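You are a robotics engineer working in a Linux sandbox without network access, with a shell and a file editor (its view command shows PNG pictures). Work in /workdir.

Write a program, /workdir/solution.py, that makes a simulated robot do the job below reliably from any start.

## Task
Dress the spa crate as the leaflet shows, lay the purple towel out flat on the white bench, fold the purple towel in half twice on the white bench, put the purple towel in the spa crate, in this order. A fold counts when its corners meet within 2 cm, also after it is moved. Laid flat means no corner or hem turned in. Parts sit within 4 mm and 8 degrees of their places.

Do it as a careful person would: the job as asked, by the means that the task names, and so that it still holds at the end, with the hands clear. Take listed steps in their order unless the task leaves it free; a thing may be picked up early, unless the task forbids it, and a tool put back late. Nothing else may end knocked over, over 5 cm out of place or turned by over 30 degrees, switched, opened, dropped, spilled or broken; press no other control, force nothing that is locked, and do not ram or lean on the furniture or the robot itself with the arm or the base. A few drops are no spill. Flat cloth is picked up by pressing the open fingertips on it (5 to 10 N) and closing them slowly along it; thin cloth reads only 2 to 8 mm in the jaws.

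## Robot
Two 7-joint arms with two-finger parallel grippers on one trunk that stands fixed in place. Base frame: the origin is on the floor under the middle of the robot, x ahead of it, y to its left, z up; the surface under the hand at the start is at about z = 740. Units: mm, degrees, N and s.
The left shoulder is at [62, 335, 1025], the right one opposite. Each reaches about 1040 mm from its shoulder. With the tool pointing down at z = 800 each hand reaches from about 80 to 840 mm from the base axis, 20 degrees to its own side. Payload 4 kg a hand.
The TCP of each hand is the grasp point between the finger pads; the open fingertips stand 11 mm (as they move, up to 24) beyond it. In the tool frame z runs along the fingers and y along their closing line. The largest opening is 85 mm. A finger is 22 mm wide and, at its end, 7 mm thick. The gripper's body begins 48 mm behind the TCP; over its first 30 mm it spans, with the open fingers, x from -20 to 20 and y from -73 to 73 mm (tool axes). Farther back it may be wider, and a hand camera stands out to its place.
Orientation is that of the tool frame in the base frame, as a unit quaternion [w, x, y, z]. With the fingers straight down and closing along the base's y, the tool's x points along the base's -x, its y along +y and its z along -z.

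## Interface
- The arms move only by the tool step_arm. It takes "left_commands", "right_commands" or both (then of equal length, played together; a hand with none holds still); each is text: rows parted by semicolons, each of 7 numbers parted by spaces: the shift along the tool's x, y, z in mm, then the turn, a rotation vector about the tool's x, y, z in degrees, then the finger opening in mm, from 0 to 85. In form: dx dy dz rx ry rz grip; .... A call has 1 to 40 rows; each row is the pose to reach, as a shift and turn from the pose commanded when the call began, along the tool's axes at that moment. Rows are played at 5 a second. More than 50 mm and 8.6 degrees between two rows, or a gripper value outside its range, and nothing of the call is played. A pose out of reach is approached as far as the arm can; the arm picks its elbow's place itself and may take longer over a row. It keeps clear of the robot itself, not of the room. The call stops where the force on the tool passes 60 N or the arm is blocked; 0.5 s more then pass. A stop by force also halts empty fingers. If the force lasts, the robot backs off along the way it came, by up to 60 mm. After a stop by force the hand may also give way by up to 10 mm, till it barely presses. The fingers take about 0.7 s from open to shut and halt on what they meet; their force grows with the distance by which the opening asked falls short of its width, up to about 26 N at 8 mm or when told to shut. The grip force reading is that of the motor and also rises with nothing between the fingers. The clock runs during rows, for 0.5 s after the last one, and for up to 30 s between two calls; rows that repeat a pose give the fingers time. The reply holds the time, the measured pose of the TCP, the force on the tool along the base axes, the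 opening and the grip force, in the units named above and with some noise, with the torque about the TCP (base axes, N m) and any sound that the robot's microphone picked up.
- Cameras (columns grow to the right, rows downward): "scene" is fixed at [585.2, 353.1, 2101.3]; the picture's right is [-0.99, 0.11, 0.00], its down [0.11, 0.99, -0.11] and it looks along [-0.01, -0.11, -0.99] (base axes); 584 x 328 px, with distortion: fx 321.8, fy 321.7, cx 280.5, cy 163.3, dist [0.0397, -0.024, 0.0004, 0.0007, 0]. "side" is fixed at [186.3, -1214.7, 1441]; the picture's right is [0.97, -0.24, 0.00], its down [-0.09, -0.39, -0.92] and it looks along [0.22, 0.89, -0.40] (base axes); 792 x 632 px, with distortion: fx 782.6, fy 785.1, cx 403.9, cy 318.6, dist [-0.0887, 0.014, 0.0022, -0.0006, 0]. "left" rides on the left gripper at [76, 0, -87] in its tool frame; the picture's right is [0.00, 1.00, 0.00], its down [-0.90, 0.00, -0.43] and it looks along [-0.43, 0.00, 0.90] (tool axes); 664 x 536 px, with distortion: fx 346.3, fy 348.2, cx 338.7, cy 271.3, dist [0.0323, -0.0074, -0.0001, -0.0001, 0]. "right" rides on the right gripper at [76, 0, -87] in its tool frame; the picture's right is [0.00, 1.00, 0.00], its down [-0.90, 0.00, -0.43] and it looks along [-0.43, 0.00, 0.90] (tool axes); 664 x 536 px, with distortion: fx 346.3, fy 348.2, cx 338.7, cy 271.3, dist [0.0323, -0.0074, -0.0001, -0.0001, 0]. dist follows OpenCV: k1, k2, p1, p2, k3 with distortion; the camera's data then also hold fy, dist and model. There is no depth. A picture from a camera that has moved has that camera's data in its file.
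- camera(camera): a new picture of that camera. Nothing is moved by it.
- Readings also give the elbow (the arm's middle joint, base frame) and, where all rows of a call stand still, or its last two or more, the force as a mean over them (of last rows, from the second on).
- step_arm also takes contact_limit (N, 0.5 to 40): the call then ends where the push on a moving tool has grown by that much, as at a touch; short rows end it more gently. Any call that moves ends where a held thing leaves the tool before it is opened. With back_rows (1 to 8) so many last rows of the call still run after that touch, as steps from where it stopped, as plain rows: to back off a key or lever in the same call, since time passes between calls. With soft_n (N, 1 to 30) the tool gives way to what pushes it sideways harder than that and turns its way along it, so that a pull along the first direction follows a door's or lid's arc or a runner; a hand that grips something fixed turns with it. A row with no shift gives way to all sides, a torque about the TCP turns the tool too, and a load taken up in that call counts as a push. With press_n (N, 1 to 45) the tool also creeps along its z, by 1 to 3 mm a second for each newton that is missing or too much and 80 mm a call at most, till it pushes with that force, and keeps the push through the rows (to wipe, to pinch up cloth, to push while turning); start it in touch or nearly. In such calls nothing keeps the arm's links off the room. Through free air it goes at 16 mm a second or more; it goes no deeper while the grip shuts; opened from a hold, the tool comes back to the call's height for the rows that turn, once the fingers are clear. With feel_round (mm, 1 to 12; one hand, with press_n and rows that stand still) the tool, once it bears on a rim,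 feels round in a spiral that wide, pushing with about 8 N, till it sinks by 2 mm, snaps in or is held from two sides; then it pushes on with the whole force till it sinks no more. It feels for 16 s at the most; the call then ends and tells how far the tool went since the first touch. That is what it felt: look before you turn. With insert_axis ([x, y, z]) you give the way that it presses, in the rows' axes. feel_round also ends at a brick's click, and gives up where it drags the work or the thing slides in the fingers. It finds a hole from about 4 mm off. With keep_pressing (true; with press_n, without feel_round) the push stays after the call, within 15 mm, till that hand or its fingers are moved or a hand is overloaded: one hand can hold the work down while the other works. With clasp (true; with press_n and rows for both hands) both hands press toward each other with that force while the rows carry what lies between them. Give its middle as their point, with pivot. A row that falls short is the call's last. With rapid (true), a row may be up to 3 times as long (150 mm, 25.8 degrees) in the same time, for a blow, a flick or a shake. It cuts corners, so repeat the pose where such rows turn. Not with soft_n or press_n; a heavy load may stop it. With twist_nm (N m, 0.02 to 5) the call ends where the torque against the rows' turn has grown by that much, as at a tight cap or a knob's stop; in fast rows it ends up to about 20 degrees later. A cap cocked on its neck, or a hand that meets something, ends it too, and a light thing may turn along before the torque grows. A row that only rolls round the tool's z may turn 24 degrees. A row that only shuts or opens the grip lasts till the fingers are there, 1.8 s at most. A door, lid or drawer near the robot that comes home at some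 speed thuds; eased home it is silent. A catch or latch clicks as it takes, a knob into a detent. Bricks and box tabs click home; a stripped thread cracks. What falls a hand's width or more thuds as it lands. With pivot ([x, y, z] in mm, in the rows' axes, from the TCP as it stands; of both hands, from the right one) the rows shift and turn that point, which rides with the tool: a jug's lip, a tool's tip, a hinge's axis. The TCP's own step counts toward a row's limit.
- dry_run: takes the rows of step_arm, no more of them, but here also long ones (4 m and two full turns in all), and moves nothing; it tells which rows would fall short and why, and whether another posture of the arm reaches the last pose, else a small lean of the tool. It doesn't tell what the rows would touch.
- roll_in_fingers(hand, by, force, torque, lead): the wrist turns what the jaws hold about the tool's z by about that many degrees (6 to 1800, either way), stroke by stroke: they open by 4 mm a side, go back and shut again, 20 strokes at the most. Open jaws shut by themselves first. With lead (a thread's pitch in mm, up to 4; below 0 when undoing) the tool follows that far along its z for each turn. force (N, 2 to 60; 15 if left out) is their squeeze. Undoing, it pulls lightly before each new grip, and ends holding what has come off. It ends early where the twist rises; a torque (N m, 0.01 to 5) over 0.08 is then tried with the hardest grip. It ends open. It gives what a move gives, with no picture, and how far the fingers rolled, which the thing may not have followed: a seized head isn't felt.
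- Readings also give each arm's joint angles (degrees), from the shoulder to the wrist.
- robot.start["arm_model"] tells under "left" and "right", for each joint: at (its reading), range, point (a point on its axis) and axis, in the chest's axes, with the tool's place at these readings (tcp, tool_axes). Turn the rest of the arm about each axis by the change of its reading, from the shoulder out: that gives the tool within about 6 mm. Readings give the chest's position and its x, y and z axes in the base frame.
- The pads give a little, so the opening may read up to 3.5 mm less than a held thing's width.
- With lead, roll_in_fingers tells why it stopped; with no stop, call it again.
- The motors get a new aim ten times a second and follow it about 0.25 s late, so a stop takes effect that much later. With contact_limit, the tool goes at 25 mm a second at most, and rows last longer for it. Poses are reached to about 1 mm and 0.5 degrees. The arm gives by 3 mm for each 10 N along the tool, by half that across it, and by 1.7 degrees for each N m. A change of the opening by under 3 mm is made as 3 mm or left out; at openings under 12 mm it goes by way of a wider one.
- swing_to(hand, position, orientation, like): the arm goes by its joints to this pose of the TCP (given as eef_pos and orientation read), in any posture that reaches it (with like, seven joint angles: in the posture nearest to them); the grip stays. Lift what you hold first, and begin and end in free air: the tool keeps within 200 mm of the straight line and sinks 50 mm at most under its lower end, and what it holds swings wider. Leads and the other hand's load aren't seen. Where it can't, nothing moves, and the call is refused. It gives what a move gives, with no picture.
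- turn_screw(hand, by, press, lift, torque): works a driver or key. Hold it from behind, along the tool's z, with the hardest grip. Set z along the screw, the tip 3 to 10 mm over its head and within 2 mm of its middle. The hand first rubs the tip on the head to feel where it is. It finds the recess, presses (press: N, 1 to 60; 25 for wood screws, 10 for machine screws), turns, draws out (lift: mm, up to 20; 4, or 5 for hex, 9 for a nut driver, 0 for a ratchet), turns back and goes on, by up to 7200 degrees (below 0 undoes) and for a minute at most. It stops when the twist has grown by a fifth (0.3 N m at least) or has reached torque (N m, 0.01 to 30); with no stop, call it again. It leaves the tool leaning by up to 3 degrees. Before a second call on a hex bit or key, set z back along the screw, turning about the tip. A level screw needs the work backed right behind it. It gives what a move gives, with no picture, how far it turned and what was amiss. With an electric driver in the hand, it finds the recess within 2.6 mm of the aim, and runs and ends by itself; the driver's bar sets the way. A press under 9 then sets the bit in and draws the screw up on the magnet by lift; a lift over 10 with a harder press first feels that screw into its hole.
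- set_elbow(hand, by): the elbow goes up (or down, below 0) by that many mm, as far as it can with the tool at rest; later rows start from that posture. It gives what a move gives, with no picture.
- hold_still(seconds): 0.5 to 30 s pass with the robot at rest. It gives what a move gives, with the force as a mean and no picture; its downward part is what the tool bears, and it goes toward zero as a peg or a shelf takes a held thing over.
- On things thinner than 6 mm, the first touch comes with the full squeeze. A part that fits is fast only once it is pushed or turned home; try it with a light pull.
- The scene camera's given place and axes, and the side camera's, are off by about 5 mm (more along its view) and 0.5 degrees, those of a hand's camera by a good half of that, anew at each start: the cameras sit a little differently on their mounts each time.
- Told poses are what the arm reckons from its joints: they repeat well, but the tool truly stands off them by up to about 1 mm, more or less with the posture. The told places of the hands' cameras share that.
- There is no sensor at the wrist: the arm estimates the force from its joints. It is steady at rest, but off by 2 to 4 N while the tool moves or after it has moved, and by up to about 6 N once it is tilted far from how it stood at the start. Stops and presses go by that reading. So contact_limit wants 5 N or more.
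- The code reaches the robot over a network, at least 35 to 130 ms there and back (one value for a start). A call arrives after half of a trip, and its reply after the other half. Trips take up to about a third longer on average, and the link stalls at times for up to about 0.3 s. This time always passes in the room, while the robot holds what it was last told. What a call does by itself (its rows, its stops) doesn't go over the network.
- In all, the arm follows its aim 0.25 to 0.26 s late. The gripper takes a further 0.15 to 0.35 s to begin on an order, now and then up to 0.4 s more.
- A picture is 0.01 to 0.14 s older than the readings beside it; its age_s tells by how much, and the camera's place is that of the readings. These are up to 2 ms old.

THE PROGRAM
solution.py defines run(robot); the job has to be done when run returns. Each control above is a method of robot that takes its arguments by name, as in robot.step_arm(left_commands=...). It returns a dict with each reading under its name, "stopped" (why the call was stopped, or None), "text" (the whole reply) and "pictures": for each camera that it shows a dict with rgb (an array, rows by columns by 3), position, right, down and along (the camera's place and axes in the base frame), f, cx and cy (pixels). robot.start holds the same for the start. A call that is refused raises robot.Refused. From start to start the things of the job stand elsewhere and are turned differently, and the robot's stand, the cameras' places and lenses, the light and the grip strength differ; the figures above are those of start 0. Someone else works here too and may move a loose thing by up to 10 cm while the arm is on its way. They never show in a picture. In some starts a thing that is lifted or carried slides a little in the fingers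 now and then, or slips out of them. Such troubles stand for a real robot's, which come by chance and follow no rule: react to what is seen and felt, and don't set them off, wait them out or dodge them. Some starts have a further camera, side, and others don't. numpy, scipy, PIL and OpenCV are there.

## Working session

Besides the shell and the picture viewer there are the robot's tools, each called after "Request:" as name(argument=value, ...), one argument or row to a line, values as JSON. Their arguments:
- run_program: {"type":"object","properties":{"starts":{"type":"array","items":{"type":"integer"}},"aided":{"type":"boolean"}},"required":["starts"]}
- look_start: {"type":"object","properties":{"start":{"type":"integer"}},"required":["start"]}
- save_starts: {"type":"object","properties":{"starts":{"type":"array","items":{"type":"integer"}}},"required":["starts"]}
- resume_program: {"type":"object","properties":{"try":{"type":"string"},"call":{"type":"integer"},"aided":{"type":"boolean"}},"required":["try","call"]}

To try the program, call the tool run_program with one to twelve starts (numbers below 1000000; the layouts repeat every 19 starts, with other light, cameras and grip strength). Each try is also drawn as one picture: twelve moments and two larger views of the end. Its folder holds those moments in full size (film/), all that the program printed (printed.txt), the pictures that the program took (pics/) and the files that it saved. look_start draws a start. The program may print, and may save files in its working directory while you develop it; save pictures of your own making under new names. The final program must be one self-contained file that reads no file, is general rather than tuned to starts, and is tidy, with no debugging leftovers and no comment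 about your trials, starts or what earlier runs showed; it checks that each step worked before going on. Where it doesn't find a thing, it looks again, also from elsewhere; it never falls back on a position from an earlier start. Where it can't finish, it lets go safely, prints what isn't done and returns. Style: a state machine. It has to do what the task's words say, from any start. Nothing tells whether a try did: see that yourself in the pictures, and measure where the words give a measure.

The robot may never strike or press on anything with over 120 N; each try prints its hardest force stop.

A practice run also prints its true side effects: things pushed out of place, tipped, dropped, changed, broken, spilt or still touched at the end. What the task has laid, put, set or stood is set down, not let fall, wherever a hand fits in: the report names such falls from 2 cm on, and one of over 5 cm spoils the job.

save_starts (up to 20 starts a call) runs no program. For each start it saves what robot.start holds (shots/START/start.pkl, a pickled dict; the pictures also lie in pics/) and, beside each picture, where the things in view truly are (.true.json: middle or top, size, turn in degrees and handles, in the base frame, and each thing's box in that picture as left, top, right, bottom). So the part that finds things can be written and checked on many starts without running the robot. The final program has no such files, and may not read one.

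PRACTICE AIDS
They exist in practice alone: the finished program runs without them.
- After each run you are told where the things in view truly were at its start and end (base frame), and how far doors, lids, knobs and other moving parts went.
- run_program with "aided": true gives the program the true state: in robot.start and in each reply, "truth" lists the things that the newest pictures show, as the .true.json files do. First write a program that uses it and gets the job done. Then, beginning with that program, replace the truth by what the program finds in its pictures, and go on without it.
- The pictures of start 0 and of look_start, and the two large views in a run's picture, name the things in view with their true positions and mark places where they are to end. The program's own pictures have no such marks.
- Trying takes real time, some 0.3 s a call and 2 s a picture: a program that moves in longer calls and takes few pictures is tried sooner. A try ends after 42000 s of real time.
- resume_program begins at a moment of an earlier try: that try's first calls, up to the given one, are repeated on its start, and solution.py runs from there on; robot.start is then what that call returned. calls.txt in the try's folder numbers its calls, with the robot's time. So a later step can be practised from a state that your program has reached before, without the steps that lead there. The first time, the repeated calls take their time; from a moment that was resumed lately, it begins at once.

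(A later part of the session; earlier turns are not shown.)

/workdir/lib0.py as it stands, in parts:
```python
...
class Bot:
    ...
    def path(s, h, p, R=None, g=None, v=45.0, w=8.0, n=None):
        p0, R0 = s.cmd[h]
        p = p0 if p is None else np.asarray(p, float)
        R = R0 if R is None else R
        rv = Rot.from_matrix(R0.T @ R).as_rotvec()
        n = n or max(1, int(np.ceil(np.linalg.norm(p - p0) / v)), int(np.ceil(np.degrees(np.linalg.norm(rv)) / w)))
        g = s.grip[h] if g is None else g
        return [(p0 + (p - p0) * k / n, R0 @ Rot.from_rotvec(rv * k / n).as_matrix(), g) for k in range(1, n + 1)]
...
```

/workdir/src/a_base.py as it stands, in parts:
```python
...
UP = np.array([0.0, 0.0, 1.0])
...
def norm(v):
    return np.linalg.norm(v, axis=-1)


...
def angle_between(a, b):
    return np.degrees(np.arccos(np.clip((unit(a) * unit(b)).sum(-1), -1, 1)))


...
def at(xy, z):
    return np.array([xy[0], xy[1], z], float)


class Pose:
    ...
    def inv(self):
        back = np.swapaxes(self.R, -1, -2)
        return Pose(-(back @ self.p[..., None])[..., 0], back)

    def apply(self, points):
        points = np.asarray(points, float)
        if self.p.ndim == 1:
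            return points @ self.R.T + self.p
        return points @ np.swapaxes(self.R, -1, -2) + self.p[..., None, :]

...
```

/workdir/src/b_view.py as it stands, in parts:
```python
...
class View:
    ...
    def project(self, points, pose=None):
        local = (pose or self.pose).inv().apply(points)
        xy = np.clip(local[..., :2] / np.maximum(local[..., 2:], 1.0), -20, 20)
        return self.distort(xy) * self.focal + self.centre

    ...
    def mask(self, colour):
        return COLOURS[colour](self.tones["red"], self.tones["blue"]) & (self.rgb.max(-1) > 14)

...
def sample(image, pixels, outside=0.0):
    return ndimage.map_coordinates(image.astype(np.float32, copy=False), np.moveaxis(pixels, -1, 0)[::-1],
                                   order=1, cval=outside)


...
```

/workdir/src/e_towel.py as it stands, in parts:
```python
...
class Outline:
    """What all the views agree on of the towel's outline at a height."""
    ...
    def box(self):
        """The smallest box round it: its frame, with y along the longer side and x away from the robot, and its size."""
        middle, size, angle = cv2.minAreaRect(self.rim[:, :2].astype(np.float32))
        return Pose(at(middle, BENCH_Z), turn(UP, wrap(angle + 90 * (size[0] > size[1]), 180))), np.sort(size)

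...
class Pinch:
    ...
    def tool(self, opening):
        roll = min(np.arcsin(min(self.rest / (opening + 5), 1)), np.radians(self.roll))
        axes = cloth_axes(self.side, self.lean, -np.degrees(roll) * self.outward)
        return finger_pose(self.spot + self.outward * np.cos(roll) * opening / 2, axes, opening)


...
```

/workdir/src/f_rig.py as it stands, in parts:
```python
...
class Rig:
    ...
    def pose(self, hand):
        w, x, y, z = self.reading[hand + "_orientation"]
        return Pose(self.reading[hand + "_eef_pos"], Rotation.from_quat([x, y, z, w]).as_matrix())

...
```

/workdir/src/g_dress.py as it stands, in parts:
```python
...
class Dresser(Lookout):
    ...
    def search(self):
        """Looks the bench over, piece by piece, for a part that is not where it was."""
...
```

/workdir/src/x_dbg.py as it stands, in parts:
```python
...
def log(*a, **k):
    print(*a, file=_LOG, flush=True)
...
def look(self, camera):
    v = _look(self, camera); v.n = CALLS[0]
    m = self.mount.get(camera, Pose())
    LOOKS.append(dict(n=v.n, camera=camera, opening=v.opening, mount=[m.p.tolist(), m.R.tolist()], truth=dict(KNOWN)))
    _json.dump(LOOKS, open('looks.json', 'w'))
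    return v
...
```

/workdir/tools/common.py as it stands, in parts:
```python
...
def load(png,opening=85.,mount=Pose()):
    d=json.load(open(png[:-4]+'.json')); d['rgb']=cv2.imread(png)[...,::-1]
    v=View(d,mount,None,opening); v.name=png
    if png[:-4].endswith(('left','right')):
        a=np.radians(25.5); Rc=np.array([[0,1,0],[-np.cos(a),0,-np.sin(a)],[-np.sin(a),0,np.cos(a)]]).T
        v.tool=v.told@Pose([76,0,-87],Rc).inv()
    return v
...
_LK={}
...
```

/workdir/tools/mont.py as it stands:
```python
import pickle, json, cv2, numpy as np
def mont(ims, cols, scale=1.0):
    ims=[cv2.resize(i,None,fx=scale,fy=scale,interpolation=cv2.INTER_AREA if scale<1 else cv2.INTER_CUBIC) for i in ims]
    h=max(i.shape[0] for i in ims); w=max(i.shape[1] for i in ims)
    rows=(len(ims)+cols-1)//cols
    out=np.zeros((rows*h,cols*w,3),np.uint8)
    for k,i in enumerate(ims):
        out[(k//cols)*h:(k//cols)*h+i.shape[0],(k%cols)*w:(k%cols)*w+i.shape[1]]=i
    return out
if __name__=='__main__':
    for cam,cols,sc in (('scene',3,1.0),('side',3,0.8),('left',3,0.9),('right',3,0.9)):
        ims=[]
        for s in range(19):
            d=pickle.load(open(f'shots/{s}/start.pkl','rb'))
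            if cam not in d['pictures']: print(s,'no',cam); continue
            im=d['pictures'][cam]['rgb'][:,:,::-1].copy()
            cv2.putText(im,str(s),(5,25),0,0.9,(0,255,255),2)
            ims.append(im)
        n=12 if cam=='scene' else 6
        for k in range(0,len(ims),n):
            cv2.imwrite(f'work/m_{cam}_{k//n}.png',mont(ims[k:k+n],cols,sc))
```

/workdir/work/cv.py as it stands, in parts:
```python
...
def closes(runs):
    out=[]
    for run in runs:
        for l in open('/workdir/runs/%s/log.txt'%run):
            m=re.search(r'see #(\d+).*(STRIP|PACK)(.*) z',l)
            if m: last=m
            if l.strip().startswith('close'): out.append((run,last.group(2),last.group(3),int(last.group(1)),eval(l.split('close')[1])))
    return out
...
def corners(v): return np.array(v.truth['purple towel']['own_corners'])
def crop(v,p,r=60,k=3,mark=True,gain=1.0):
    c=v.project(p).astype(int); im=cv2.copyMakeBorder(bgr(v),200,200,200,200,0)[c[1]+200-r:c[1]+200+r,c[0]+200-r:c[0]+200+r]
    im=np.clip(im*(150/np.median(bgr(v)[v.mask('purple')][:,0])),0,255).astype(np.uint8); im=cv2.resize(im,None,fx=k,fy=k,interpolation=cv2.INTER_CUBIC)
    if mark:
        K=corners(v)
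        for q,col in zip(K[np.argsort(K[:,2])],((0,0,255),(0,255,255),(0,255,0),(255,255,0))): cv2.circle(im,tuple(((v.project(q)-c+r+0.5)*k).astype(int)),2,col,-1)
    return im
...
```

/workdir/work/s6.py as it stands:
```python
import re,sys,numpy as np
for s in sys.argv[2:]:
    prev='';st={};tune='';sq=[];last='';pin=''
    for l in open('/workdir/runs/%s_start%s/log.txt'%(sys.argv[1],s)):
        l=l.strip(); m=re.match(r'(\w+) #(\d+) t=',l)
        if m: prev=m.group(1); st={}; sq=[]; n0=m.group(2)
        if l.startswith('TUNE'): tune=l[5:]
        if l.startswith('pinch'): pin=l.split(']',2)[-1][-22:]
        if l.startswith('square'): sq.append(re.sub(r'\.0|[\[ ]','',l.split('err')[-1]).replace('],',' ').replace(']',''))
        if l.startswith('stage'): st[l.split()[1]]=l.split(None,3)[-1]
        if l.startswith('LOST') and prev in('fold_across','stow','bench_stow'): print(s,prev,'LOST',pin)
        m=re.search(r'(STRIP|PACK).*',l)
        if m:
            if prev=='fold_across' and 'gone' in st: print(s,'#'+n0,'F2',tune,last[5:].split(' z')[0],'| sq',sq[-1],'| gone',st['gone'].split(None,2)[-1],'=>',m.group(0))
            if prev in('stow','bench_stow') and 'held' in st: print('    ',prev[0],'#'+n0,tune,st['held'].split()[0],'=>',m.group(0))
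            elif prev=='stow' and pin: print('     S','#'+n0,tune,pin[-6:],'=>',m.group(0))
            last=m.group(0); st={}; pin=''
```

```bash
cd /workdir && cat > work/s7.py <<'E'
import re,sys,glob,numpy as np
from collections import defaultdict
T=defaultdict(list)
for f in glob.glob('/workdir/runs/%s_start*/log.txt'%sys.argv[1]):
    s=f.split('start')[1].split('/')[0]
    for l in open(f):
        if 'TRIAL #' not in l: continue
        w=l.split(); br=re.findall(r'\[(.*?) z(.*?)\]',l)
        st=[np.array([[float(v) for v in p.split(',')] for p in b[0].split()]) for b in br]
        T[(w[2],w[3])].append((s,w[1],w[4:6],st,br))
if __name__=='__main__':
  for k in sorted(T):
    if not re.match(sys.argv[2],k[0]): continue
    if k[0][0]=='D' and k[0][1]=='s':
        print(*k,' '.join('%s:%+.0f,%+.0f/%+.0f'%(r[2][1],*(r[3][2][1]-r[3][0][1]),r[3][2][0][0 if 'x' in k[0] else 1]) for r in T[k]))
    elif k[0][0]=='P' and k[0][2]=='s':
        i=int('y' in k[0]); print(*k,' '.join('%+.0f>%+.0f>%+.0f/%+.0f'%(*(x[1][i] for x in r[3]),r[3][2][0][i]) for r in T[k]))
    elif k[0][0]=='P':
        i=int('y' in k[0]); print(*k)
        for r in T[k]: print('     ',r[0],' > '.join(','.join('%+.0f'%v for v in x[1:,i]) for x in r[3]),'L1 %+.0f'%r[3][2][0][i],'z',r[4][2][1])
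    elif k[0][0]=='D':
        print(*k,' | '.join('%s L1%+.0f,%+.0f '%(r[2][1],*r[3][2][0])+' '.join('%+.0f,%+.0f'%tuple(v) for v in (r[3][2][1:]-r[3][0][1:])) for r in T[k]))
    else:
        for r in T[k]: print(*k,r[0],*r[2],r[4][0][0],'=>',r[4][1])
E
python3 work/s7.py 026 '(Ds|P.s)'
```

```text
Ds+x z10.5 f0.2:-1,-1/+10 f2.1:+0,+0/+8 f2.5:+1,+0/+11 f-0.1:-1,+0/+13 f2.0:-1,+0/+3 f2.2:+7,+2/+14 f0.5:+1,+1/+4 f-0.1:+1,-1/+9
Ds+x z12 f1.0:+1,+0/+0 f-1.1:+0,+0/+0 f-0.4:+0,+0/+0 f1.6:+0,+0/+0 f-0.7:+0,+1/+3 f1.7:+0,+2/+2 f0.8:+0,+1/+1 f-1.3:+6,+0/+4 f0.2:+0,+0/+8
Ds+x z7.5 f4.8:+0,+1/+15 f1.8:+1,+1/+13 f1.7:+0,+1/+15 f0.9:-1,-1/+14 f0.5:+0,+0/+16 f1.8:+3,-1/+13 f2.9:+2,-1/+14
Ds+x z9 f-0.4:+0,+1/+15 f2.4:+0,+1/+14 f0.1:+0,-1/+14 f0.4:+0,+1/+14 f1.9:-1,-2/+14 f-0.5:+3,+0/+2 f0.0:-1,+2/+15 f1.3:+0,-1/+14 f2.2:+1,+0/+13
Ds+xo z10.5 f0.0:+0,+0/+8 f2.4:+0,+0/+10 f3.0:+0,-1/+11 f1.8:-3,+3/+14 f-0.3:+2,+0/+14 f2.5:+0,-1/+6 f0.4:+0,+0/+14 f0.6:+0,-1/+5 f1.7:+0,+0/+12
Ds+xo z12 f2.6:+0,+1/-0 f2.6:+0,+0/+0 f4.4:+0,+0/+0 f0.0:+0,-1/+0 f-0.3:+0,+0/+2 f-0.4:+0,+0/+0 f0.6:+0,+1/+1 f0.3:+1,+0/+0
Ds+xo z7.5 f2.8:+2,+1/+14 f2.8:+3,-1/+15 f2.8:-1,+2/+15 f3.4:+0,+0/+15 f3.5:+1,+0/+13 f3.8:+0,+0/+14 f2.0:+2,+1/+14 f2.8:+0,-1/+14
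Ds+xo z9 f2.2:+1,-1/+14 f3.3:+1,+0/+14 f-0.2:+0,+0/+14 f1.2:+0,-1/+15 f2.0:+0,-1/+15 f2.0:+1,+1/+15 f0.9:+2,-2/+16 f-0.1:+0,+0/+13
Ds+y z10.5 f1.6:+0,+3/+1 f2.1:+2,+1/+4 f0.4:+0,+3/+6
Ds+y z12 f2.0:+0,+0/+0 f1.1:+0,+1/+0 f-0.1:+0,+1/+0
Ds+y z7.5 f0.5:+1,+0/+14 f1.7:+0,+1/+14 f1.9:-1,+0/+14
Ds+y z9 f3.2:+1,-1/+14 f1.2:+5,+0/+0
Ds+yo z10.5 f0.9:+1,+1/+5
Ds+yo z12 f1.2:+2,+2/+1 f1.8:+0,+0/+1
Ds+yo z7.5 f3.4:+1,+2/+16
Ds+yo z9 f1.4:+0,+0/+14 f2.3:-1,+0/+15
Ds-x z10.5 f1.0:+0,+0/-10 f-0.5:-1,+0/+0 f0.6:+0,+2/-10
Ds-x z12 f0.8:+0,+0/+0 f-0.4:+0,+0/+0 f0.9:+1,+1/+1
Ds-x z7.5 f2.7:+1,+1/-12 f1.7:+7,+1/-14
Ds-x z9 f0.7:+0,+1/-11 f1.5:+0,+0/+0 f0.2:+0,+2/-11
Ds-xo z10.5 f0.5:+1,+0/-12 f0.0:-3,+1/-1
Ds-xo z12 f0.2:-2,+2/+0
Ds-xo z7.5 f2.5:+1,+1/-15
Ds-xo z9 f2.4:+0,+2/-13 f1.3:-1,+1/-13
Ds-y z10.5 f-0.8:-1,+0/-6
Ds-y z12 f0.6:+1,+0/+0
Ds-y z7.5 f0.7:+1,+0/-3 f1.6:+2,+2/-3
P0s z1.5 +8>+5>+6/-6 +12>-5>-2/-1 +14>-1>+0/-5 +25>+20>+25/-2 +23>+20>+24/+0 +13>+10>+12/-2 +10>-3>+10/+0 +28>+18>+29/-1 +10>-2>+3/-1 +11>+5>+10/-1 +34>+5>+29/+1 +9>-1>+6/+0 +12>-4>+12/-1 +10>+8>+8/-1
P1s z1.5 +13>+1>+11/-1 +9>+2>+7/+0 +12>-0>+2/+0 +8>+3>+5/-2 +25>+20>+26/+0 +22>+19>+24/+0 +12>+9>+13/+0 +29>+22>+31/-21 +11>+7>+9/-2 +9>-1>+8/-1 +31>+8>+38/-11 +10>+4>+11/+0 +29>+5>+30/-0 +9>+2>+9/-3 +13>-1>+12/+0
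P1sy z1.5 +13>+4>+13/-3
P2s z1.5 +11>+6>+9/-6 +17>+5>+10/-5 +26>+20>+28/-4 +24>+21>+25/-1 +13>+8>+11/-7 +31>+26>+33/-27 +9>+8>+9/-1 +14>+5>+10/-9 +38>+11>+47/-17 +11>+7>+11/+0 +30>+12>+26/-18 +9>+1>+9/+0 +12>+2>+12/+0 +13>+7>+11/-7
P3s z1.5 +10>+4>+5/-5 +10>-8>+0/-2 +28>+21>+26/-1 +17>+15>+17/-15 +11>+10>+10/-5 +33>+14>+28/-6 +12>+10>+11/-7 +10>-6>-1/+1 +10>+10>+9/-2 +11>+10>+10/-1 +41>+8>+28/-11 +26>+9>+26/-7 +9>-2>+7/-2 +10>-17>+3/-2 +12>+9>+8/-1 +11>-3>+3/-7
P4s z7 +13>+7>+8/-6 +13>+5>+8/-2 +13>-4>+6/-2 +23>+21>+23/+0 +17>+9>+12/+0 +10>+8>+10/-3 +28>+24>+27/-1 +11>+6>+10/-6 +9>+9>+8/+0 +9>+6>+7/+1 +28>+8>+27/-1 +26>+22>+25/-1 +14>-8>+12/+0 +11>+9>+10/-4 +15>-8>+14/+0
```

```bash
cd /workdir && python3 work/s7.py 026 '(P[03]py)' | cut -c1-100; grep -h "TRIAL.* A[sp] " runs/026_start*/log.txt | sed 's/  TRIAL #[0-9]* //' | sort | cut -c1-150
```

```text
P0py z1.5
      9 -0,+21,+13 > -5,+9,+2 > -0,+20,+12 L1 +0 z 3,6,3,22
      9 +1,+22,+14 > -5,+8,+4 > +2,+22,+14 L1 +0 z 3,7,3,21
      3 +0,+21,+15 > -8,+9,+3 > -1,+16,+11 L1 -3 z 3,10,6,16
      3 -8,+10,+10 > -12,+5,+1 > -6,+9,+8 L1 -4 z 3,11,5,20
      6 -3,+24,+15 > +3,+20,+12 > -3,+25,+16 L1 +0 z 3,8,3,14
      6 -2,+26,+15 > +1,+19,+14 > -2,+26,+15 L1 -1 z 3,8,3,11
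      6 -5,+24,+13 > +0,+19,+12 > -3,+25,+13 L1 -1 z 3,7,3,10
      8 +6,+24,+16 > +7,+14,-7 > +6,+25,+18 L1 -5 z 3,8,10,18
      8 +5,+25,+21 > +8,+19,+11 > +7,+26,+21 L1 -1 z 3,6,3,14
      8 +9,+26,+19 > +6,+15,+15 > +10,+26,+21 L1 -3 z 3,4,3,17
      18 +7,+28,+23 > +5,+22,+9 > +8,+28,+22 L1 -2 z 3,4,9,24
      18 +9,+28,+22 > +9,+23,+11 > +9,+28,+22 L1 +0 z 3,4,8,20
      14 -9,+17,+10 > -8,+9,-0 > -8,+18,+12 L1 -2 z 3,9,7,21
      14 -8,+19,+15 > -8,+7,+4 > -8,+18,+14 L1 -7 z 3,8,6,15
      14 -8,+18,+15 > -9,+17,+15 > -8,+16,+15 L1 -27 z 3,8,5,14
      7 +1,+27,+21 > +4,+23,+18 > +3,+31,+23 L1 -2 z 3,7,3,17
      7 -2,+28,+21 > +1,+21,+18 > +0,+30,+22 L1 -2 z 3,8,3,14
      5 +1,+7,+12 > -8,-6,-4 > -3,+10,+12 L1 -2 z 3,4,10,16
      5 -5,+12,+13 > -5,+6,+8 > -5,+14,+16 L1 -6 z 3,5,6,14
      5 +4,+17,+17 > +5,+12,+16 > +8,+19,+19 L1 -3 z 3,4,8,15
      17 +6,+30,+25 > +6,+26,+12 > +8,+31,+26 L1 -3 z 3,8,4,12
      17 +8,+32,+22 > +5,+22,+14 > +9,+32,+22 L1 -2 z 3,6,3,10
P3py z1.5
      9 +2,+23,+16 > -3,+9,-4 > -0,+17,+9 L1 -5 z 3,6,4,23
      9 +4,+24,+16 > -3,+10,+1 > +1,+21,+14 L1 -2 z 3,5,3,24
      3 -1,+23,+17 > -6,+9,-1 > +0,+20,+14 L1 -7 z 3,9,5,17
      3 +2,+22,+18 > -10,+7,+1 > -1,+12,+11 L1 -11 z 3,10,6,20
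      3 -4,+18,+17 > -3,+18,+15 > -6,+19,+16 L1 -8 z 3,7,4,17
      6 -2,+25,+16 > +1,+22,+14 > -2,+25,+16 L1 -4 z 3,9,3,14
      6 +1,+25,+16 > +1,+24,+14 > -1,+27,+16 L1 -4 z 3,8,3,14
      8 +6,+25,+20 > +6,+20,+8 > +5,+24,+19 L1 -17 z 3,8,3,16
      8 +9,+27,+23 > +8,+17,+10 > +9,+24,+18 L1 -10 z 3,6,7,19
      18 +10,+29,+25 > +7,+28,+14 > +9,+28,+22 L1 -9 z 3,3,8,19
      18 +9,+28,+23 > +8,+27,+15 > +10,+28,+23 L1 -9 z 3,3,8,22
      14 -6,+20,+16 > -9,+10,+4 > -8,+19,+14 L1 -14 z 3,9,6,16
      14 -8,+16,+15 > -4,+16,+17 > -6,+19,+17 L1 -23 z 3,9,5,14
      7 +0,+30,+22 > +2,+29,+13 > +1,+28,+22 L1 -19 z 3,8,3,17
      7 +2,+30,+24 > +2,+26,+15 > -1,+27,+21 L1 -7 z 3,8,3,15
      7 +4,+31,+27 > +3,+26,+24 > +3,+30,+24 L1 -13 z 3,7,3,17
      5 +5,+13,+16 > +3,+8,+7 > +2,+9,+12 L1 -7 z 3,8,15,20
      5 +2,+13,+13 > -1,+6,+8 > +2,+14,+14 L1 -7 z 3,8,10,16
      5 +2,+12,+13 > +4,+12,+15 > +5,+17,+18 L1 -20 z 3,6,8,14
      11 +2,+9,+6 > -7,-3,-10 > -0,+7,+2 L1 +0 z 3,8,13,19
      17 +9,+32,+28 > +6,+27,+19 > +9,+31,+22 L1 -7 z 3,6,3,12
Ap lean0 o7.2 want +3,+18 [+0,+0 +4,-0 +1,+7 +5,+5 z3,8,13,18] [+2,-3 +3,+2 -13,+5 -2,+8 z3,9,9,18]
Ap lean12 o7.2 want +3,+18 [+0,+0 +5,+2 +7,+2 +4,-3 z3,10,16,21] [+1,+1 +5,+2 -1,+9 +1,+6 z3,9,13,22]
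As lean0 o3.2 want +19,-1 [+0,+0 +5,-1 z4,11] [+1,-2 +8,-3 z4,9]
As lean0 o3.6 want +19,+2 [+0,+0 +6,+2 z3,17] [-5,+2 +7,-2 z3,17]
As lean0 o4.0 want +19,+6 [+0,+0 -3,+6 z3,10] [+0,+1 +12,-0 z3,13]
As lean0 o4.0 want +19,-14 [+0,+0 +5,-14 z5,13] [-5,+9 +15,-21 z5,15]
As lean0 o4.3 want +19,-1 [+0,+0 +0,-1 z5,12] [-2,-0 +8,-4 z5,19]
As lean0 o4.4 want +19,+3 [+0,+0 +7,+3 z3,9] [-2,+2 +13,+1 z3,3]
As lean0 o4.4 want +19,-12 [+0,+0 +1,-12 z3,10] [-10,+5 +13,-21 z3,7]
As lean0 o4.5 want +19,-14 [+0,+0 +3,-14 z3,13] [+0,-1 +17,-18 z3,12]
As lean0 o4.7 want +19,+0 [+0,+0 +5,+0 z4,21] [-7,+11 +14,-12 z4,20]
As lean0 o4.8 want +19,+5 [+0,+0 +8,+5 z3,6] [+1,-2 +3,+8 z3,8]
As lean0 o5.0 want +19,-11 [+0,+0 +6,-11 z7,18] [+7,+1 +10,-15 z9,18]
As lean0 o5.9 want +19,-9 [+0,+0 +3,-9 z3,8] [+1,+0 +9,-16 z3,9]
As lean0 o6.9 want +19,-9 [+0,+0 -1,-9 z3,17] [+11,-4 +4,-11 z11,21]
As lean0 o9.3 want +19,+8 [+0,+0 +8,+8 z3,3] [+1,-1 +12,+9 z3,3]
As lean12 o3.2 want +19,+2 [+0,+0 -1,+2 z3,11] [+3,-0 +12,-3 z3,13]
As lean12 o3.3 want +19,+3 [+0,+0 -3,+3 z5,11] [-2,-0 +14,-3 z4,13]
As lean12 o3.6 want +19,+5 [+0,+0 -6,+5 z3,16] [-5,+1 +6,+2 z3,18]
As lean12 o3.6 want +19,-11 [+0,+0 +3,-11 z7,12] [+6,-4 +13,-12 z4,14]
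As lean12 o4.0 want +19,+1 [+0,+0 +0,+1 z6,14] [+2,-5 +7,+3 z4,20]
As lean12 o4.0 want +19,+2 [+0,+0 +7,+2 z3,7] [+2,-2 +9,-2 z3,3]
As lean12 o4.0 want +19,-13 [+0,+0 +5,-13 z3,8] [+4,-0 +11,-16 z3,4]
As lean12 o4.1 want +19,-22 [+0,+0 +7,-22 z3,16] [+3,+5 +14,-26 z3,18]
As lean12 o4.3 want +19,-9 [+0,+0 +1,-9 z3,12] [+4,-2 +11,-13 z3,8]
As lean12 o4.5 want +19,+11 [+0,+0 +0,+11 z3,9] [+6,-6 +11,+8 z3,3]
As lean12 o4.8 want +19,-13 [+0,+0 +4,-13 z3,12] [+3,-1 +13,-17 z3,5]
As lean12 o5.0 want +19,-9 [+0,+0 +1,-9 z8,18] [+4,-1 +13,-12 z9,19]
As lean12 o8.0 want +19,+6 [+0,+0 +6,+6 z3,7] [-1,+2 +11,+3 z3,3]
```

```bash
cd /workdir && python3 work/s6.py 026 1 4 3 5 6 8 9 11 7 14 17 18 | cut -c1-200; cat work/cv.py; cat tools/common.py | head -50; grep -h "close \[" runs/025_start*/log.txt | wc -l
```

```text
exec(open('/workdir/tools/common.py').read())
import re
def closes(runs):
    out=[]
    for run in runs:
        for l in open('/workdir/runs/%s/log.txt'%run):
            m=re.search(r'see #(\d+).*(STRIP|PACK)(.*) z',l)
            if m: last=m
            if l.strip().startswith('close'): out.append((run,last.group(2),last.group(3),int(last.group(1)),eval(l.split('close')[1])))
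    return out
RUNS=['023_start%d'%s for s in (1,4,3,5,6,9,11,12,14,17,18)]
def corners(v): return np.array(v.truth['purple towel']['own_corners'])
def crop(v,p,r=60,k=3,mark=True,gain=1.0):
    c=v.project(p).astype(int); im=cv2.copyMakeBorder(bgr(v),200,200,200,200,0)[c[1]+200-r:c[1]+200+r,c[0]+200-r:c[0]+200+r]
    im=np.clip(im*(150/np.median(bgr(v)[v.mask('purple')][:,0])),0,255).astype(np.uint8); im=cv2.resize(im,None,fx=k,fy=k,interpolation=cv2.INTER_CUBIC)
    if mark:
        K=corners(v)
        for q,col in zip(K[np.argsort(K[:,2])],((0,0,255),(0,255,255),(0,255,0),(255,255,0))): cv2.circle(im,tuple(((v.project(q)-c+r+0.5)*k).astype(int)),2,col,-1)
    return im
if __name__=='__main__':
    P=[c for c in closes(RUNS) if c[1]=='PACK']; print(len(P)); ims=[]
    for c in [P[i] for i in eval(sys.argv[1])]:
        print(c)
        for n in c[4]:
            v=look(c[0],n); ims.append(crop(v,corners(v).mean(0),40,3))
    cv2.imwrite('work/a.png',mont(ims,6,1.0))
import pickle, json, glob, sys, os, time
sys.path.insert(0,'/workdir/tools')
from mont import mont
for _f in sorted(glob.glob('/workdir/src/[a-w]_*.py')):
    exec(compile(open(_f).read(), _f, 'exec'))
def load(png,opening=85.,mount=Pose()):
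    d=json.load(open(png[:-4]+'.json')); d['rgb']=cv2.imread(png)[...,::-1]
    v=View(d,mount,None,opening); v.name=png
    if png[:-4].endswith(('left','right')):
        a=np.radians(25.5); Rc=np.array([[0,1,0],[-np.cos(a),0,-np.sin(a)],[-np.sin(a),0,np.cos(a)]]).T
        v.tool=v.told@Pose([76,0,-87],Rc).inv()
    return v
def truth(s):
    T={}
    for f in glob.glob(f'/workdir/shots/{s%19}/pics/*.true.json')+glob.glob(f'/workdir/shots/{s%19+19}/pics/*.true.json'):
        for th in json.load(open(f))['things']: T.setdefault(th['name']+('_top' if 'top' in th else ''),th)
    return T
def body(t):
    x = heading(t['yaw']); a = np.radians(t['tilt'])
    z = np.cos(a) * UP + np.sin(a) * heading(t['yaw'] - 90)
    return Pose(t['centre'], np.stack([x, np.cross(z, x), z], -1))
def flat(t): return Pose(at(t['centre'],740),turn(UP,t['yaw']))
def bgr(v): return v.rgb[...,::-1].copy()
np.set_printoptions(suppress=True,linewidth=170,precision=2)

if os.path.exists('/workdir/work/a.png'): os.remove('/workdir/work/a.png')

def looks(run):
    d=glob.glob(f'/workdir/runs/{run}')[0]; L=json.load(open(d+'/looks.json'))
    F=[f for f in sorted(glob.glob(d+'/pics/*.png'),key=lambda f:int(os.path.basename(f).split('_')[0])) if not os.path.basename(f).startswith('000')][-len(L):]
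    return {l['n']:(l,f) for l,f in zip(L,F)}
_LK={}
def look(run,n):
    if run not in _LK: _LK[run]=looks(run)
    l,f=_LK[run][n]; v=load(f,l['opening'],Pose(*l['mount'])); v.truth=l['truth']; v.n=n; v.camera=l['camera']; return v
def label(im,text):
    cv2.putText(im,text,(5,22),0,0.7,(0,255,255),2); return im
70
```

```bash
cd /workdir && cat src/b_view.py | sed -n 1,140p; grep -n "def plan_view" -A32 src/e_plan.py
```

```text
# ---------------------------------------------------------------- pictures

COLOURS = {
    "purple": lambda red, blue: (blue > 0.27) & (red > 0) & (red < blue),
    "pink": lambda red, blue: (red > 0.14) & (red < 0.6) & (blue > -0.08) & (blue < 0.22),
    "wood": lambda red, blue: (red > 0.08) & (red < 0.6) & (blue < -0.2) & (blue > -0.62),
    "teak": lambda red, blue: (red > 0.185) & (red < 0.6) & (blue < -0.17) & (blue > -0.62),
    "white": lambda red, blue: np.hypot(red, blue) < 0.12,
    "yellow": lambda red, blue: ndimage.binary_dilation((blue < -0.6) & (red > -0.1) & (red < 0.33), iterations=10,
                                                        mask=(blue < -0.27) & (red > -0.1) & (red < -0.36 * blue)),
    "orange": lambda red, blue: (blue < -0.62) & (red > 0.38),
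    "red": lambda red, blue: (red > 0.85) & (blue > -0.3) & (blue < 0.6),
    "green": lambda red, blue: (red < -0.25) & (blue < -0.15),
    "blue": lambda red, blue: (red < -0.2) & (blue > 0.15),
}


class View:
    """One picture with its camera; a hand's camera comes with the correction of its mount and the fingers' place."""

    def __init__(self, picture, mount=Pose(), tool=None, opening=85.0):
        self.rgb = np.ascontiguousarray(picture["rgb"], np.uint8)
        axes = np.array([picture["right"], picture["down"], picture["along"]], float).T
        self.told = Pose(picture["position"], Rotation.from_matrix(axes).as_matrix())
        self.pose = self.told @ mount
        self.tool, self.opening = tool, opening
        self.focal = np.array([picture["f"], picture.get("fy", picture["f"])], float)
        self.centre = np.array([picture["cx"], picture["cy"]], float)
        self.dist = np.array(picture.get("dist", np.zeros(5)), float)
        self.size = np.array(self.rgb.shape[1::-1])

    def distort(self, xy):
        k1, k2, p1, p2, k3 = self.dist
        x, y = xy[..., 0], xy[..., 1]
        r2 = np.minimum(x * x + y * y, 3.0)
        gain = 1 + r2 * (k1 + r2 * (k2 + r2 * k3))
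        return np.stack([x * gain + 2 * p1 * x * y + p2 * (r2 + 2 * x * x),
                         y * gain + p1 * (r2 + 2 * y * y) + 2 * p2 * x * y], -1)

    def project(self, points, pose=None):
        local = (pose or self.pose).inv().apply(points)
        xy = np.clip(local[..., :2] / np.maximum(local[..., 2:], 1.0), -20, 20)
        return self.distort(xy) * self.focal + self.centre

    def rays(self, pixels):
        seen = (np.asarray(pixels, float) - self.centre) / self.focal
        xy = seen.copy()
        for _ in range(6):
            xy += seen - self.distort(xy)
        return unit(np.concatenate([xy, np.ones_like(xy[..., :1])], -1) @ self.pose.R.T)

    def on_plane(self, pixels, z):
        rays = self.rays(pixels)
        return self.pose.p + rays * ((z - self.pose.p[2]) / np.minimum(rays[..., 2], -1e-3))[..., None]

    def pixel_size(self, point):
        """What a pixel measures at the point, in mm."""
        return max((point - self.pose.p) @ self.pose.R[:, 2], 30.0) / self.focal[0]

    def cover(self, points, margin=0):
        """The pixels that the convex hull of the points covers."""
        canvas = np.zeros(self.rgb.shape[:2], np.uint8)
        hull = cv2.convexHull(np.round(self.project(points)).astype(np.int32))
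        cv2.fillConvexPoly(canvas, hull, 1)
        if margin >= 1:
            cv2.polylines(canvas, [hull], True, 1, int(2 * margin))
        return canvas > 0

    @cached_property
    def hidden(self):
        """The pixels that the camera's own fingers take, and the picture's border."""
        mask = np.ones(self.rgb.shape[:2], bool)
        mask[3:-3, 3:-3] = False
        tip, half = tip_reach(self.opening), self.opening / 2
        for side in (1, -1) if self.tool else ():
            finger = box_corners((-12, half, tip - 40), (12, half + 14, tip + 1))
            links = np.vstack([box_corners((-18, half - 1, tip - 52), (18, half + 26, tip - 38)),
                               box_corners((-21, 8, -85), (21, 70, -78))])
            for points in (finger, links):
                mask |= self.cover(self.tool.apply(points * [1, side, 1]), 3)
        return mask

    @cached_property
    def tones(self):
        """Redness and blueness (log ratios to green, against the white bench) and log brightness."""
        level = np.log(cv2.GaussianBlur(self.rgb.astype(np.float32), (0, 0), 0.7) + 4)
        red, blue = level[..., 0] - level[..., 1], level[..., 2] - level[..., 1]
        pale = (np.hypot(red - 0.17, blue + 0.16) < 0.11) & (self.rgb[..., 1] > 110)
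        white = (np.median(red[pale]), np.median(blue[pale])) if pale.mean() > 0.05 else (0.17, -0.16)
        return {"red": red - white[0], "blue": blue - white[1], "light": level[..., 1]}

    def mask(self, colour):
        return COLOURS[colour](self.tones["red"], self.tones["blue"]) & (self.rgb.max(-1) > 14)

    def steps(self, pixels, normals, reach, covered, tones=None):
        """Looks along each normal for the steepest step (a rise of the tone named): where it is, if there is one."""
        steps = np.arange(-reach - 2, reach + 2.1, 0.5)
        probes = pixels[:, None] + steps[:, None] * normals[:, None]
        probes = probes + np.array([-1.5, 0, 1.5])[:, None, None, None] * (normals[:, ::-1] * [1, -1])[:, None]

        def profile(image, order=1):
            return ndimage.gaussian_filter1d(sample(image, probes).mean(0), 1.3, order=order) * 2

        if tones is None:
            slope = norm(np.dstack([profile(self.rgb[..., k]) for k in range(3)])) / (profile(self.rgb[..., 1], 0) + 60)
        else:
            slope = sum(profile(self.tones[tone]) * (tones == tone)[:, None] for tone in set(tones))
        peak = slope[:, 3:-3].argmax(1) + 3
        before, top, after = (slope[np.arange(len(peak)), peak + k] for k in (-1, 0, 1))
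        offset = steps[peak] + 0.25 * (before - after) / np.minimum(before - 2 * top + after, -1e-6)
        found = pixels + offset[:, None] * normals
        good = (top > 0.025) & (top >= before) & (top >= after)
        return found, good & (sample(covered, pixels, 1) < 0.1) & (sample(covered, found, 1) < 0.1)


def sample(image, pixels, outside=0.0):
    return ndimage.map_coordinates(image.astype(np.float32, copy=False), np.moveaxis(pixels, -1, 0)[::-1],
                                   order=1, cval=outside)


def largest(mask):
    labels, _ = ndimage.label(mask)
    return labels == np.bincount(labels[mask]).argmax() if mask.any() else mask


class Grid:
    """A top view of part of the bench: rows run along x, columns along y."""

    def __init__(self, low, high, cell):
        self.low, self.cell = np.array(low, float), cell
        self.xy = np.stack(np.meshgrid(*[np.arange(a, b, cell) for a, b in zip(low, high)], indexing="ij"), -1)

    def draw(self, view, image, z, outside=0.0):
        return sample(image, view.project(np.dstack([self.xy, np.full(self.xy.shape[:2], z)])), outside)

    def index(self, xy):
        return (np.asarray(xy)[..., :2] - self.low) / self.cell

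235:def plan_view(arm, scene, target, distance, slant, near, unlike=(), unlike_rolls=(), low=CLEAR_Z):
236-    """A pose that shows the target above the fingers from about that slant, and from other sides than given."""
237-    side, lean, toward = np.array(list(product(np.arange(0.0, 360, 20), (0, 12, 24, 36, 48), np.arange(0.0, 360, 30)))).T
238-    axes = tilted(side, lean, toward)
239-    gaze = axes @ GAZE
240-    tools = Pose(target - distance * gaze - axes @ CAMERA_PLACE, axes)
241-    floor = Solid.span(Pose(), (0, -1000, 0), (1000, 1000, low))
242-    merit = np.minimum(arm.ease(tools), 22) + 3 * np.minimum(clearance(tools, 85, [floor, *scene.solids()]), 15)
243-    merit -= 0.6 * np.abs(angle_between(gaze, -UP) - slant) + 0.015 * norm(tools.p - near.p)
244-    merit -= 0.04 * angle_between(axes[:, :, 0], near.R[:, 0]) + 0.05 * np.abs(axes[:, 2, 1]) * 90
245-    for eye in unlike:
246-        merit += 30 * np.minimum(np.abs(np.cross(gaze, unit(target - eye))[:, 2]) / 0.3, 1)
247-    for other in unlike_rolls:
248-        merit += 0.3 * np.minimum(angle_between(axes[:, :, 0], other.R[:, 0]), 100)
249-    return tools[np.where(arm.ease(tools) > 8, merit, merit - 100).argmax()]
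```

```bash
cd /workdir && grep -h -E "PACK" runs/026_start*/log.txt | cut -c1-110; cat > work/t1.py <<'E'
exec(open('/workdir/work/cv.py').read().split("if __name__")[0])
ims=[]
for s in (3,5,6,8,9,14):
    run='026_start%d'%s; ns=[int(l.split()[1][1:]) for l in open('runs/%s/log.txt'%run) if 'TRIAL #' in l and re.search(r' (As|P.s|Ds)',l)]
    for n in ns[1::7][:3]:
        v=look(run,n); K=corners(v); c=K[norm(K-v.tool.p).argmin()]; ims.append(crop(v,c,70,2))
cv2.imwrite('work/a.png',mont(ims,6,1.0))
E
python3 work/t1.py
```

```text
  see #296 a0.268 box [147. 216.] PACK 16  +8,-2 +11,+1 -3,-6 z [ 3. 10. 16. 25.]
  see #276 a0.268 box [146. 218.] PACK 27  +7,-9 +1,+17 -9,+10 z [ 3.  9. 10. 23.]
  see #274 a0.274 box [146. 223.] PACK 31  -1,+6 -6,+30 -18,+25 z [ 3.  9.  8. 15.]
  see #271 a0.271 box [146. 221.] PACK 32  +10,+11 +6,+31 -17,+22 z [ 3.  3. 11. 27.]
  see #287 a0.269 box [145. 221.] PACK 25  +3,+0 -4,+22 -17,+15 z [ 3. 10. 13. 28.]
  see #210 a0.257 box [167. 201.] PACK 77  +7,+15 +1,+3 -47,-40 z [ 3.  6. 37. 25.]
  see #296 a0.268 box [145. 220.] PACK 16  +9,+5 +4,+13 -3,+16 z [ 3.  6. 16. 21.]
  see #289 a0.268 box [144. 220.] PACK 28  +5,-4 +1,+23 -12,+15 z [ 3. 10.  3. 19.]
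  see #273 a0.275 box [146. 228.] PACK 35  +7,+0 +7,+30 -21,+22 z [ 3.  8. 13. 21.]
  see #280 a0.274 box [153. 222.] PACK 33  +11,+6 +5,+24 -20,+16 z [ 3.  8. 15. 21.]
  see #286 a0.269 box [143. 223.] PACK 24  +12,-0 +7,+23 -1,+7 z [ 3.  5. 13. 35.]
```

View /workdir/work/a.png

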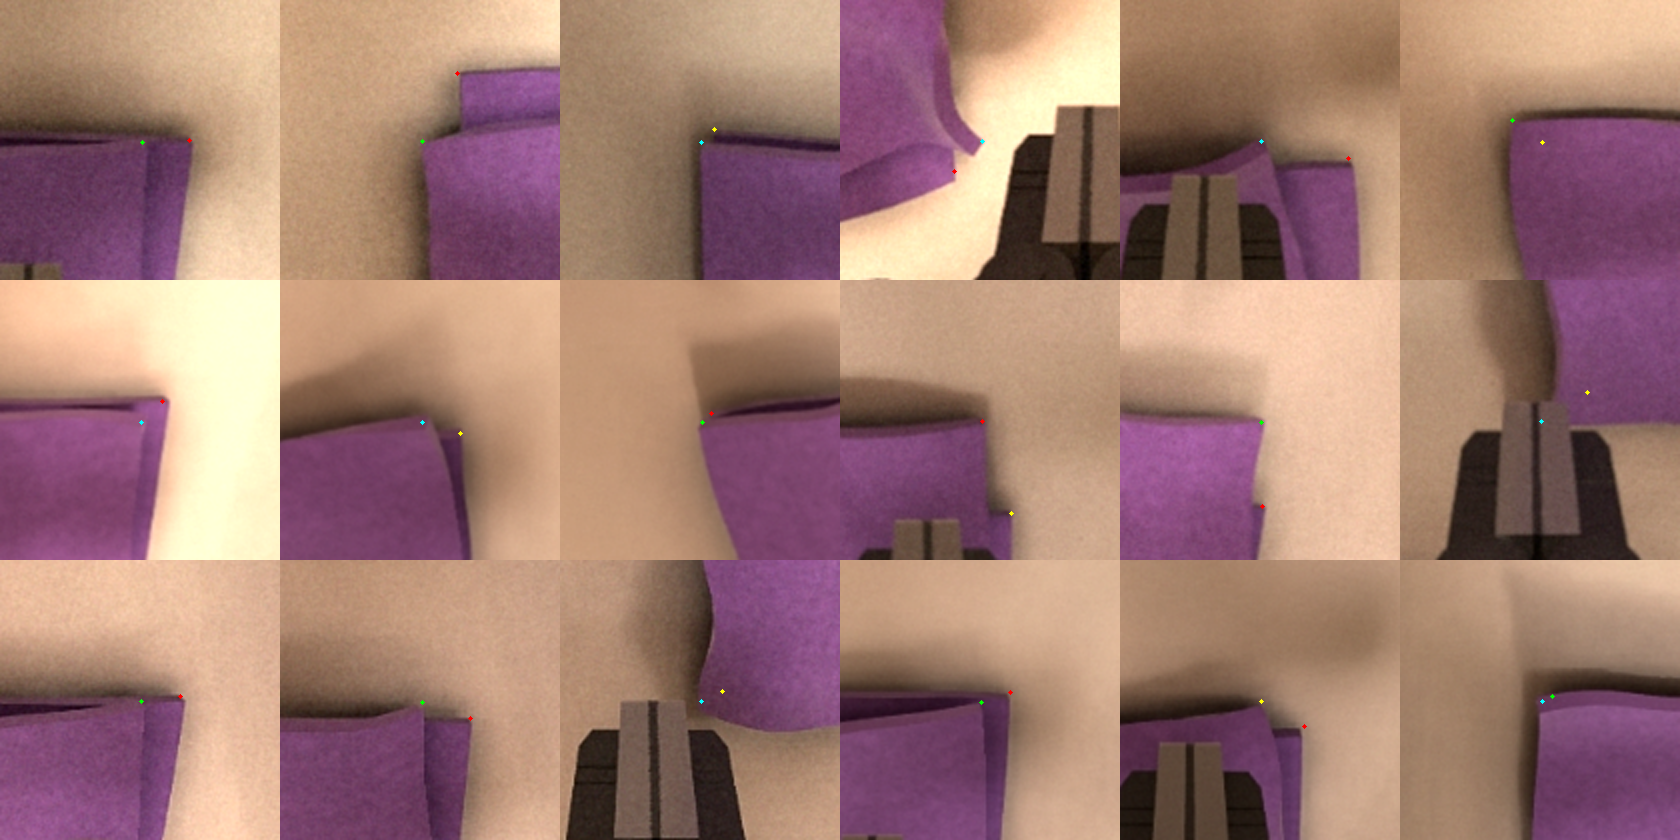

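```bash
cd /workdir && cat > work/mk.py <<'E'
exec(open('/workdir/work/cv.py').read().split("if __name__")[0])
from itertools import permutations
runs=[os.path.basename(d) for r in ('023','025','026') for d in sorted(glob.glob('runs/%s_start*'%r))]
D=[]
for run in runs:
    for l in open('runs/%s/log.txt'%run):
        m=re.search(r'see #(\d+).*(STRIP|PACK)(.*) z \[(.*)\]',l)
        if m: last=m
        if not l.strip().startswith('close'): continue
        ns=eval(l.split('close')[1]); n=int(last.group(1)); vs=look(run,n); o=Outline([look(run,n-2),vs]) if n-2 in _LK[run] else Outline([vs])
        if not o.area: continue
        K=corners(vs); F=o.box[0]; q=F.inv().apply(K).mean(0); x=F.R[:,0]*np.sign(q[0]); y=F.R[:,1]*(np.sign(q[1]) if abs(q[1])>40 else 1)
        off=np.array([[float(a) for a in p.split(',')] for p in re.findall(r'[+-]\d+,[+-]\d+',last.group(3))]); z=np.array([float(a) for a in last.group(4).split()])
        def cost(p):
            k=K[list(p)]
            if last.group(2)=='PACK': e=(k[1:]-k[0])@np.transpose([x,y])-off
            else: e=np.array([(k[1]-k[0])@np.transpose([x,y]),(k[2]-k[3])@np.transpose([x,-y])])-off
            return np.abs(e).sum()+np.abs(k[:,2]-740-z).sum()
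        p=list(min(permutations(range(4)),key=cost))
        if cost(p)>12: continue
        if last.group(2)=='STRIP':
            for m_,ids,yy in zip(ns,([0,1],[3,2]),(y,-y)): D.append((run,m_,'S',np.array([x,yy]),corners(look(run,m_))[p][ids]))
        else: D.append((run,ns[0],'P',np.array([x,y]),corners(look(run,ns[0]))[p]))
pickle.dump(D,open('work/closes.pkl','wb')); print(len(D),Counter(d[2] for d in D))
E
time python3 work/mk.py
```

```text
260 Counter({'S': 170, 'P': 90})
real	0m33.591s
user	0m32.549s
sys	0m0.604s
```

```bash
cd /workdir && cat > work/t2.py <<'E'
exec(open('/workdir/work/cv.py').read().split("if __name__")[0])
D=pickle.load(open('work/closes.pkl','rb'))
def patch(d):
    run,n,kind,outs,k=d; v=look(run,n); c=at(k.mean(0),740+(12 if kind=='S' else 22))
    u=np.arange(-60.,30); P=c+u[:,None,None]*outs[0]+u[:,None]*outs[1]
    L=np.log(v.rgb.astype(np.float32).sum(-1)+12); im=sample(L,v.project(P)); m=sample(v.mask('purple'),v.project(P))>0.5
    g=np.clip((im-np.median(im[m]))*300+140,0,255).astype(np.uint8); g=cv2.cvtColor(cv2.resize(g,None,fx=2,fy=2,interpolation=cv2.INTER_CUBIC),cv2.COLOR_GRAY2BGR)
    for q,col in zip(k,((0,0,255),(255,255,0)) if kind=='S' else ((0,0,255),(0,255,255),(0,255,0),(255,255,0))):
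        a=((q-c)@outs.T+60.5)*2; cv2.circle(g,(int(a[1]),int(a[0])),2,col,-1)
    cv2.putText(g,'%.0f'%angle_between(v.pose.p-c,UP),(2,12),0,0.45,(0,0,255),1)
    return g
if __name__=='__main__':
    S=[d for d in D if d[2]=='S']; P=[d for d in D if d[2]=='P']
    cv2.imwrite('work/a.png',mont([patch(d) for d in S[::6][:27]+P[::3][:27]],9,1.0))
E
python3 work/t2.py
```

```text
(no output)
```

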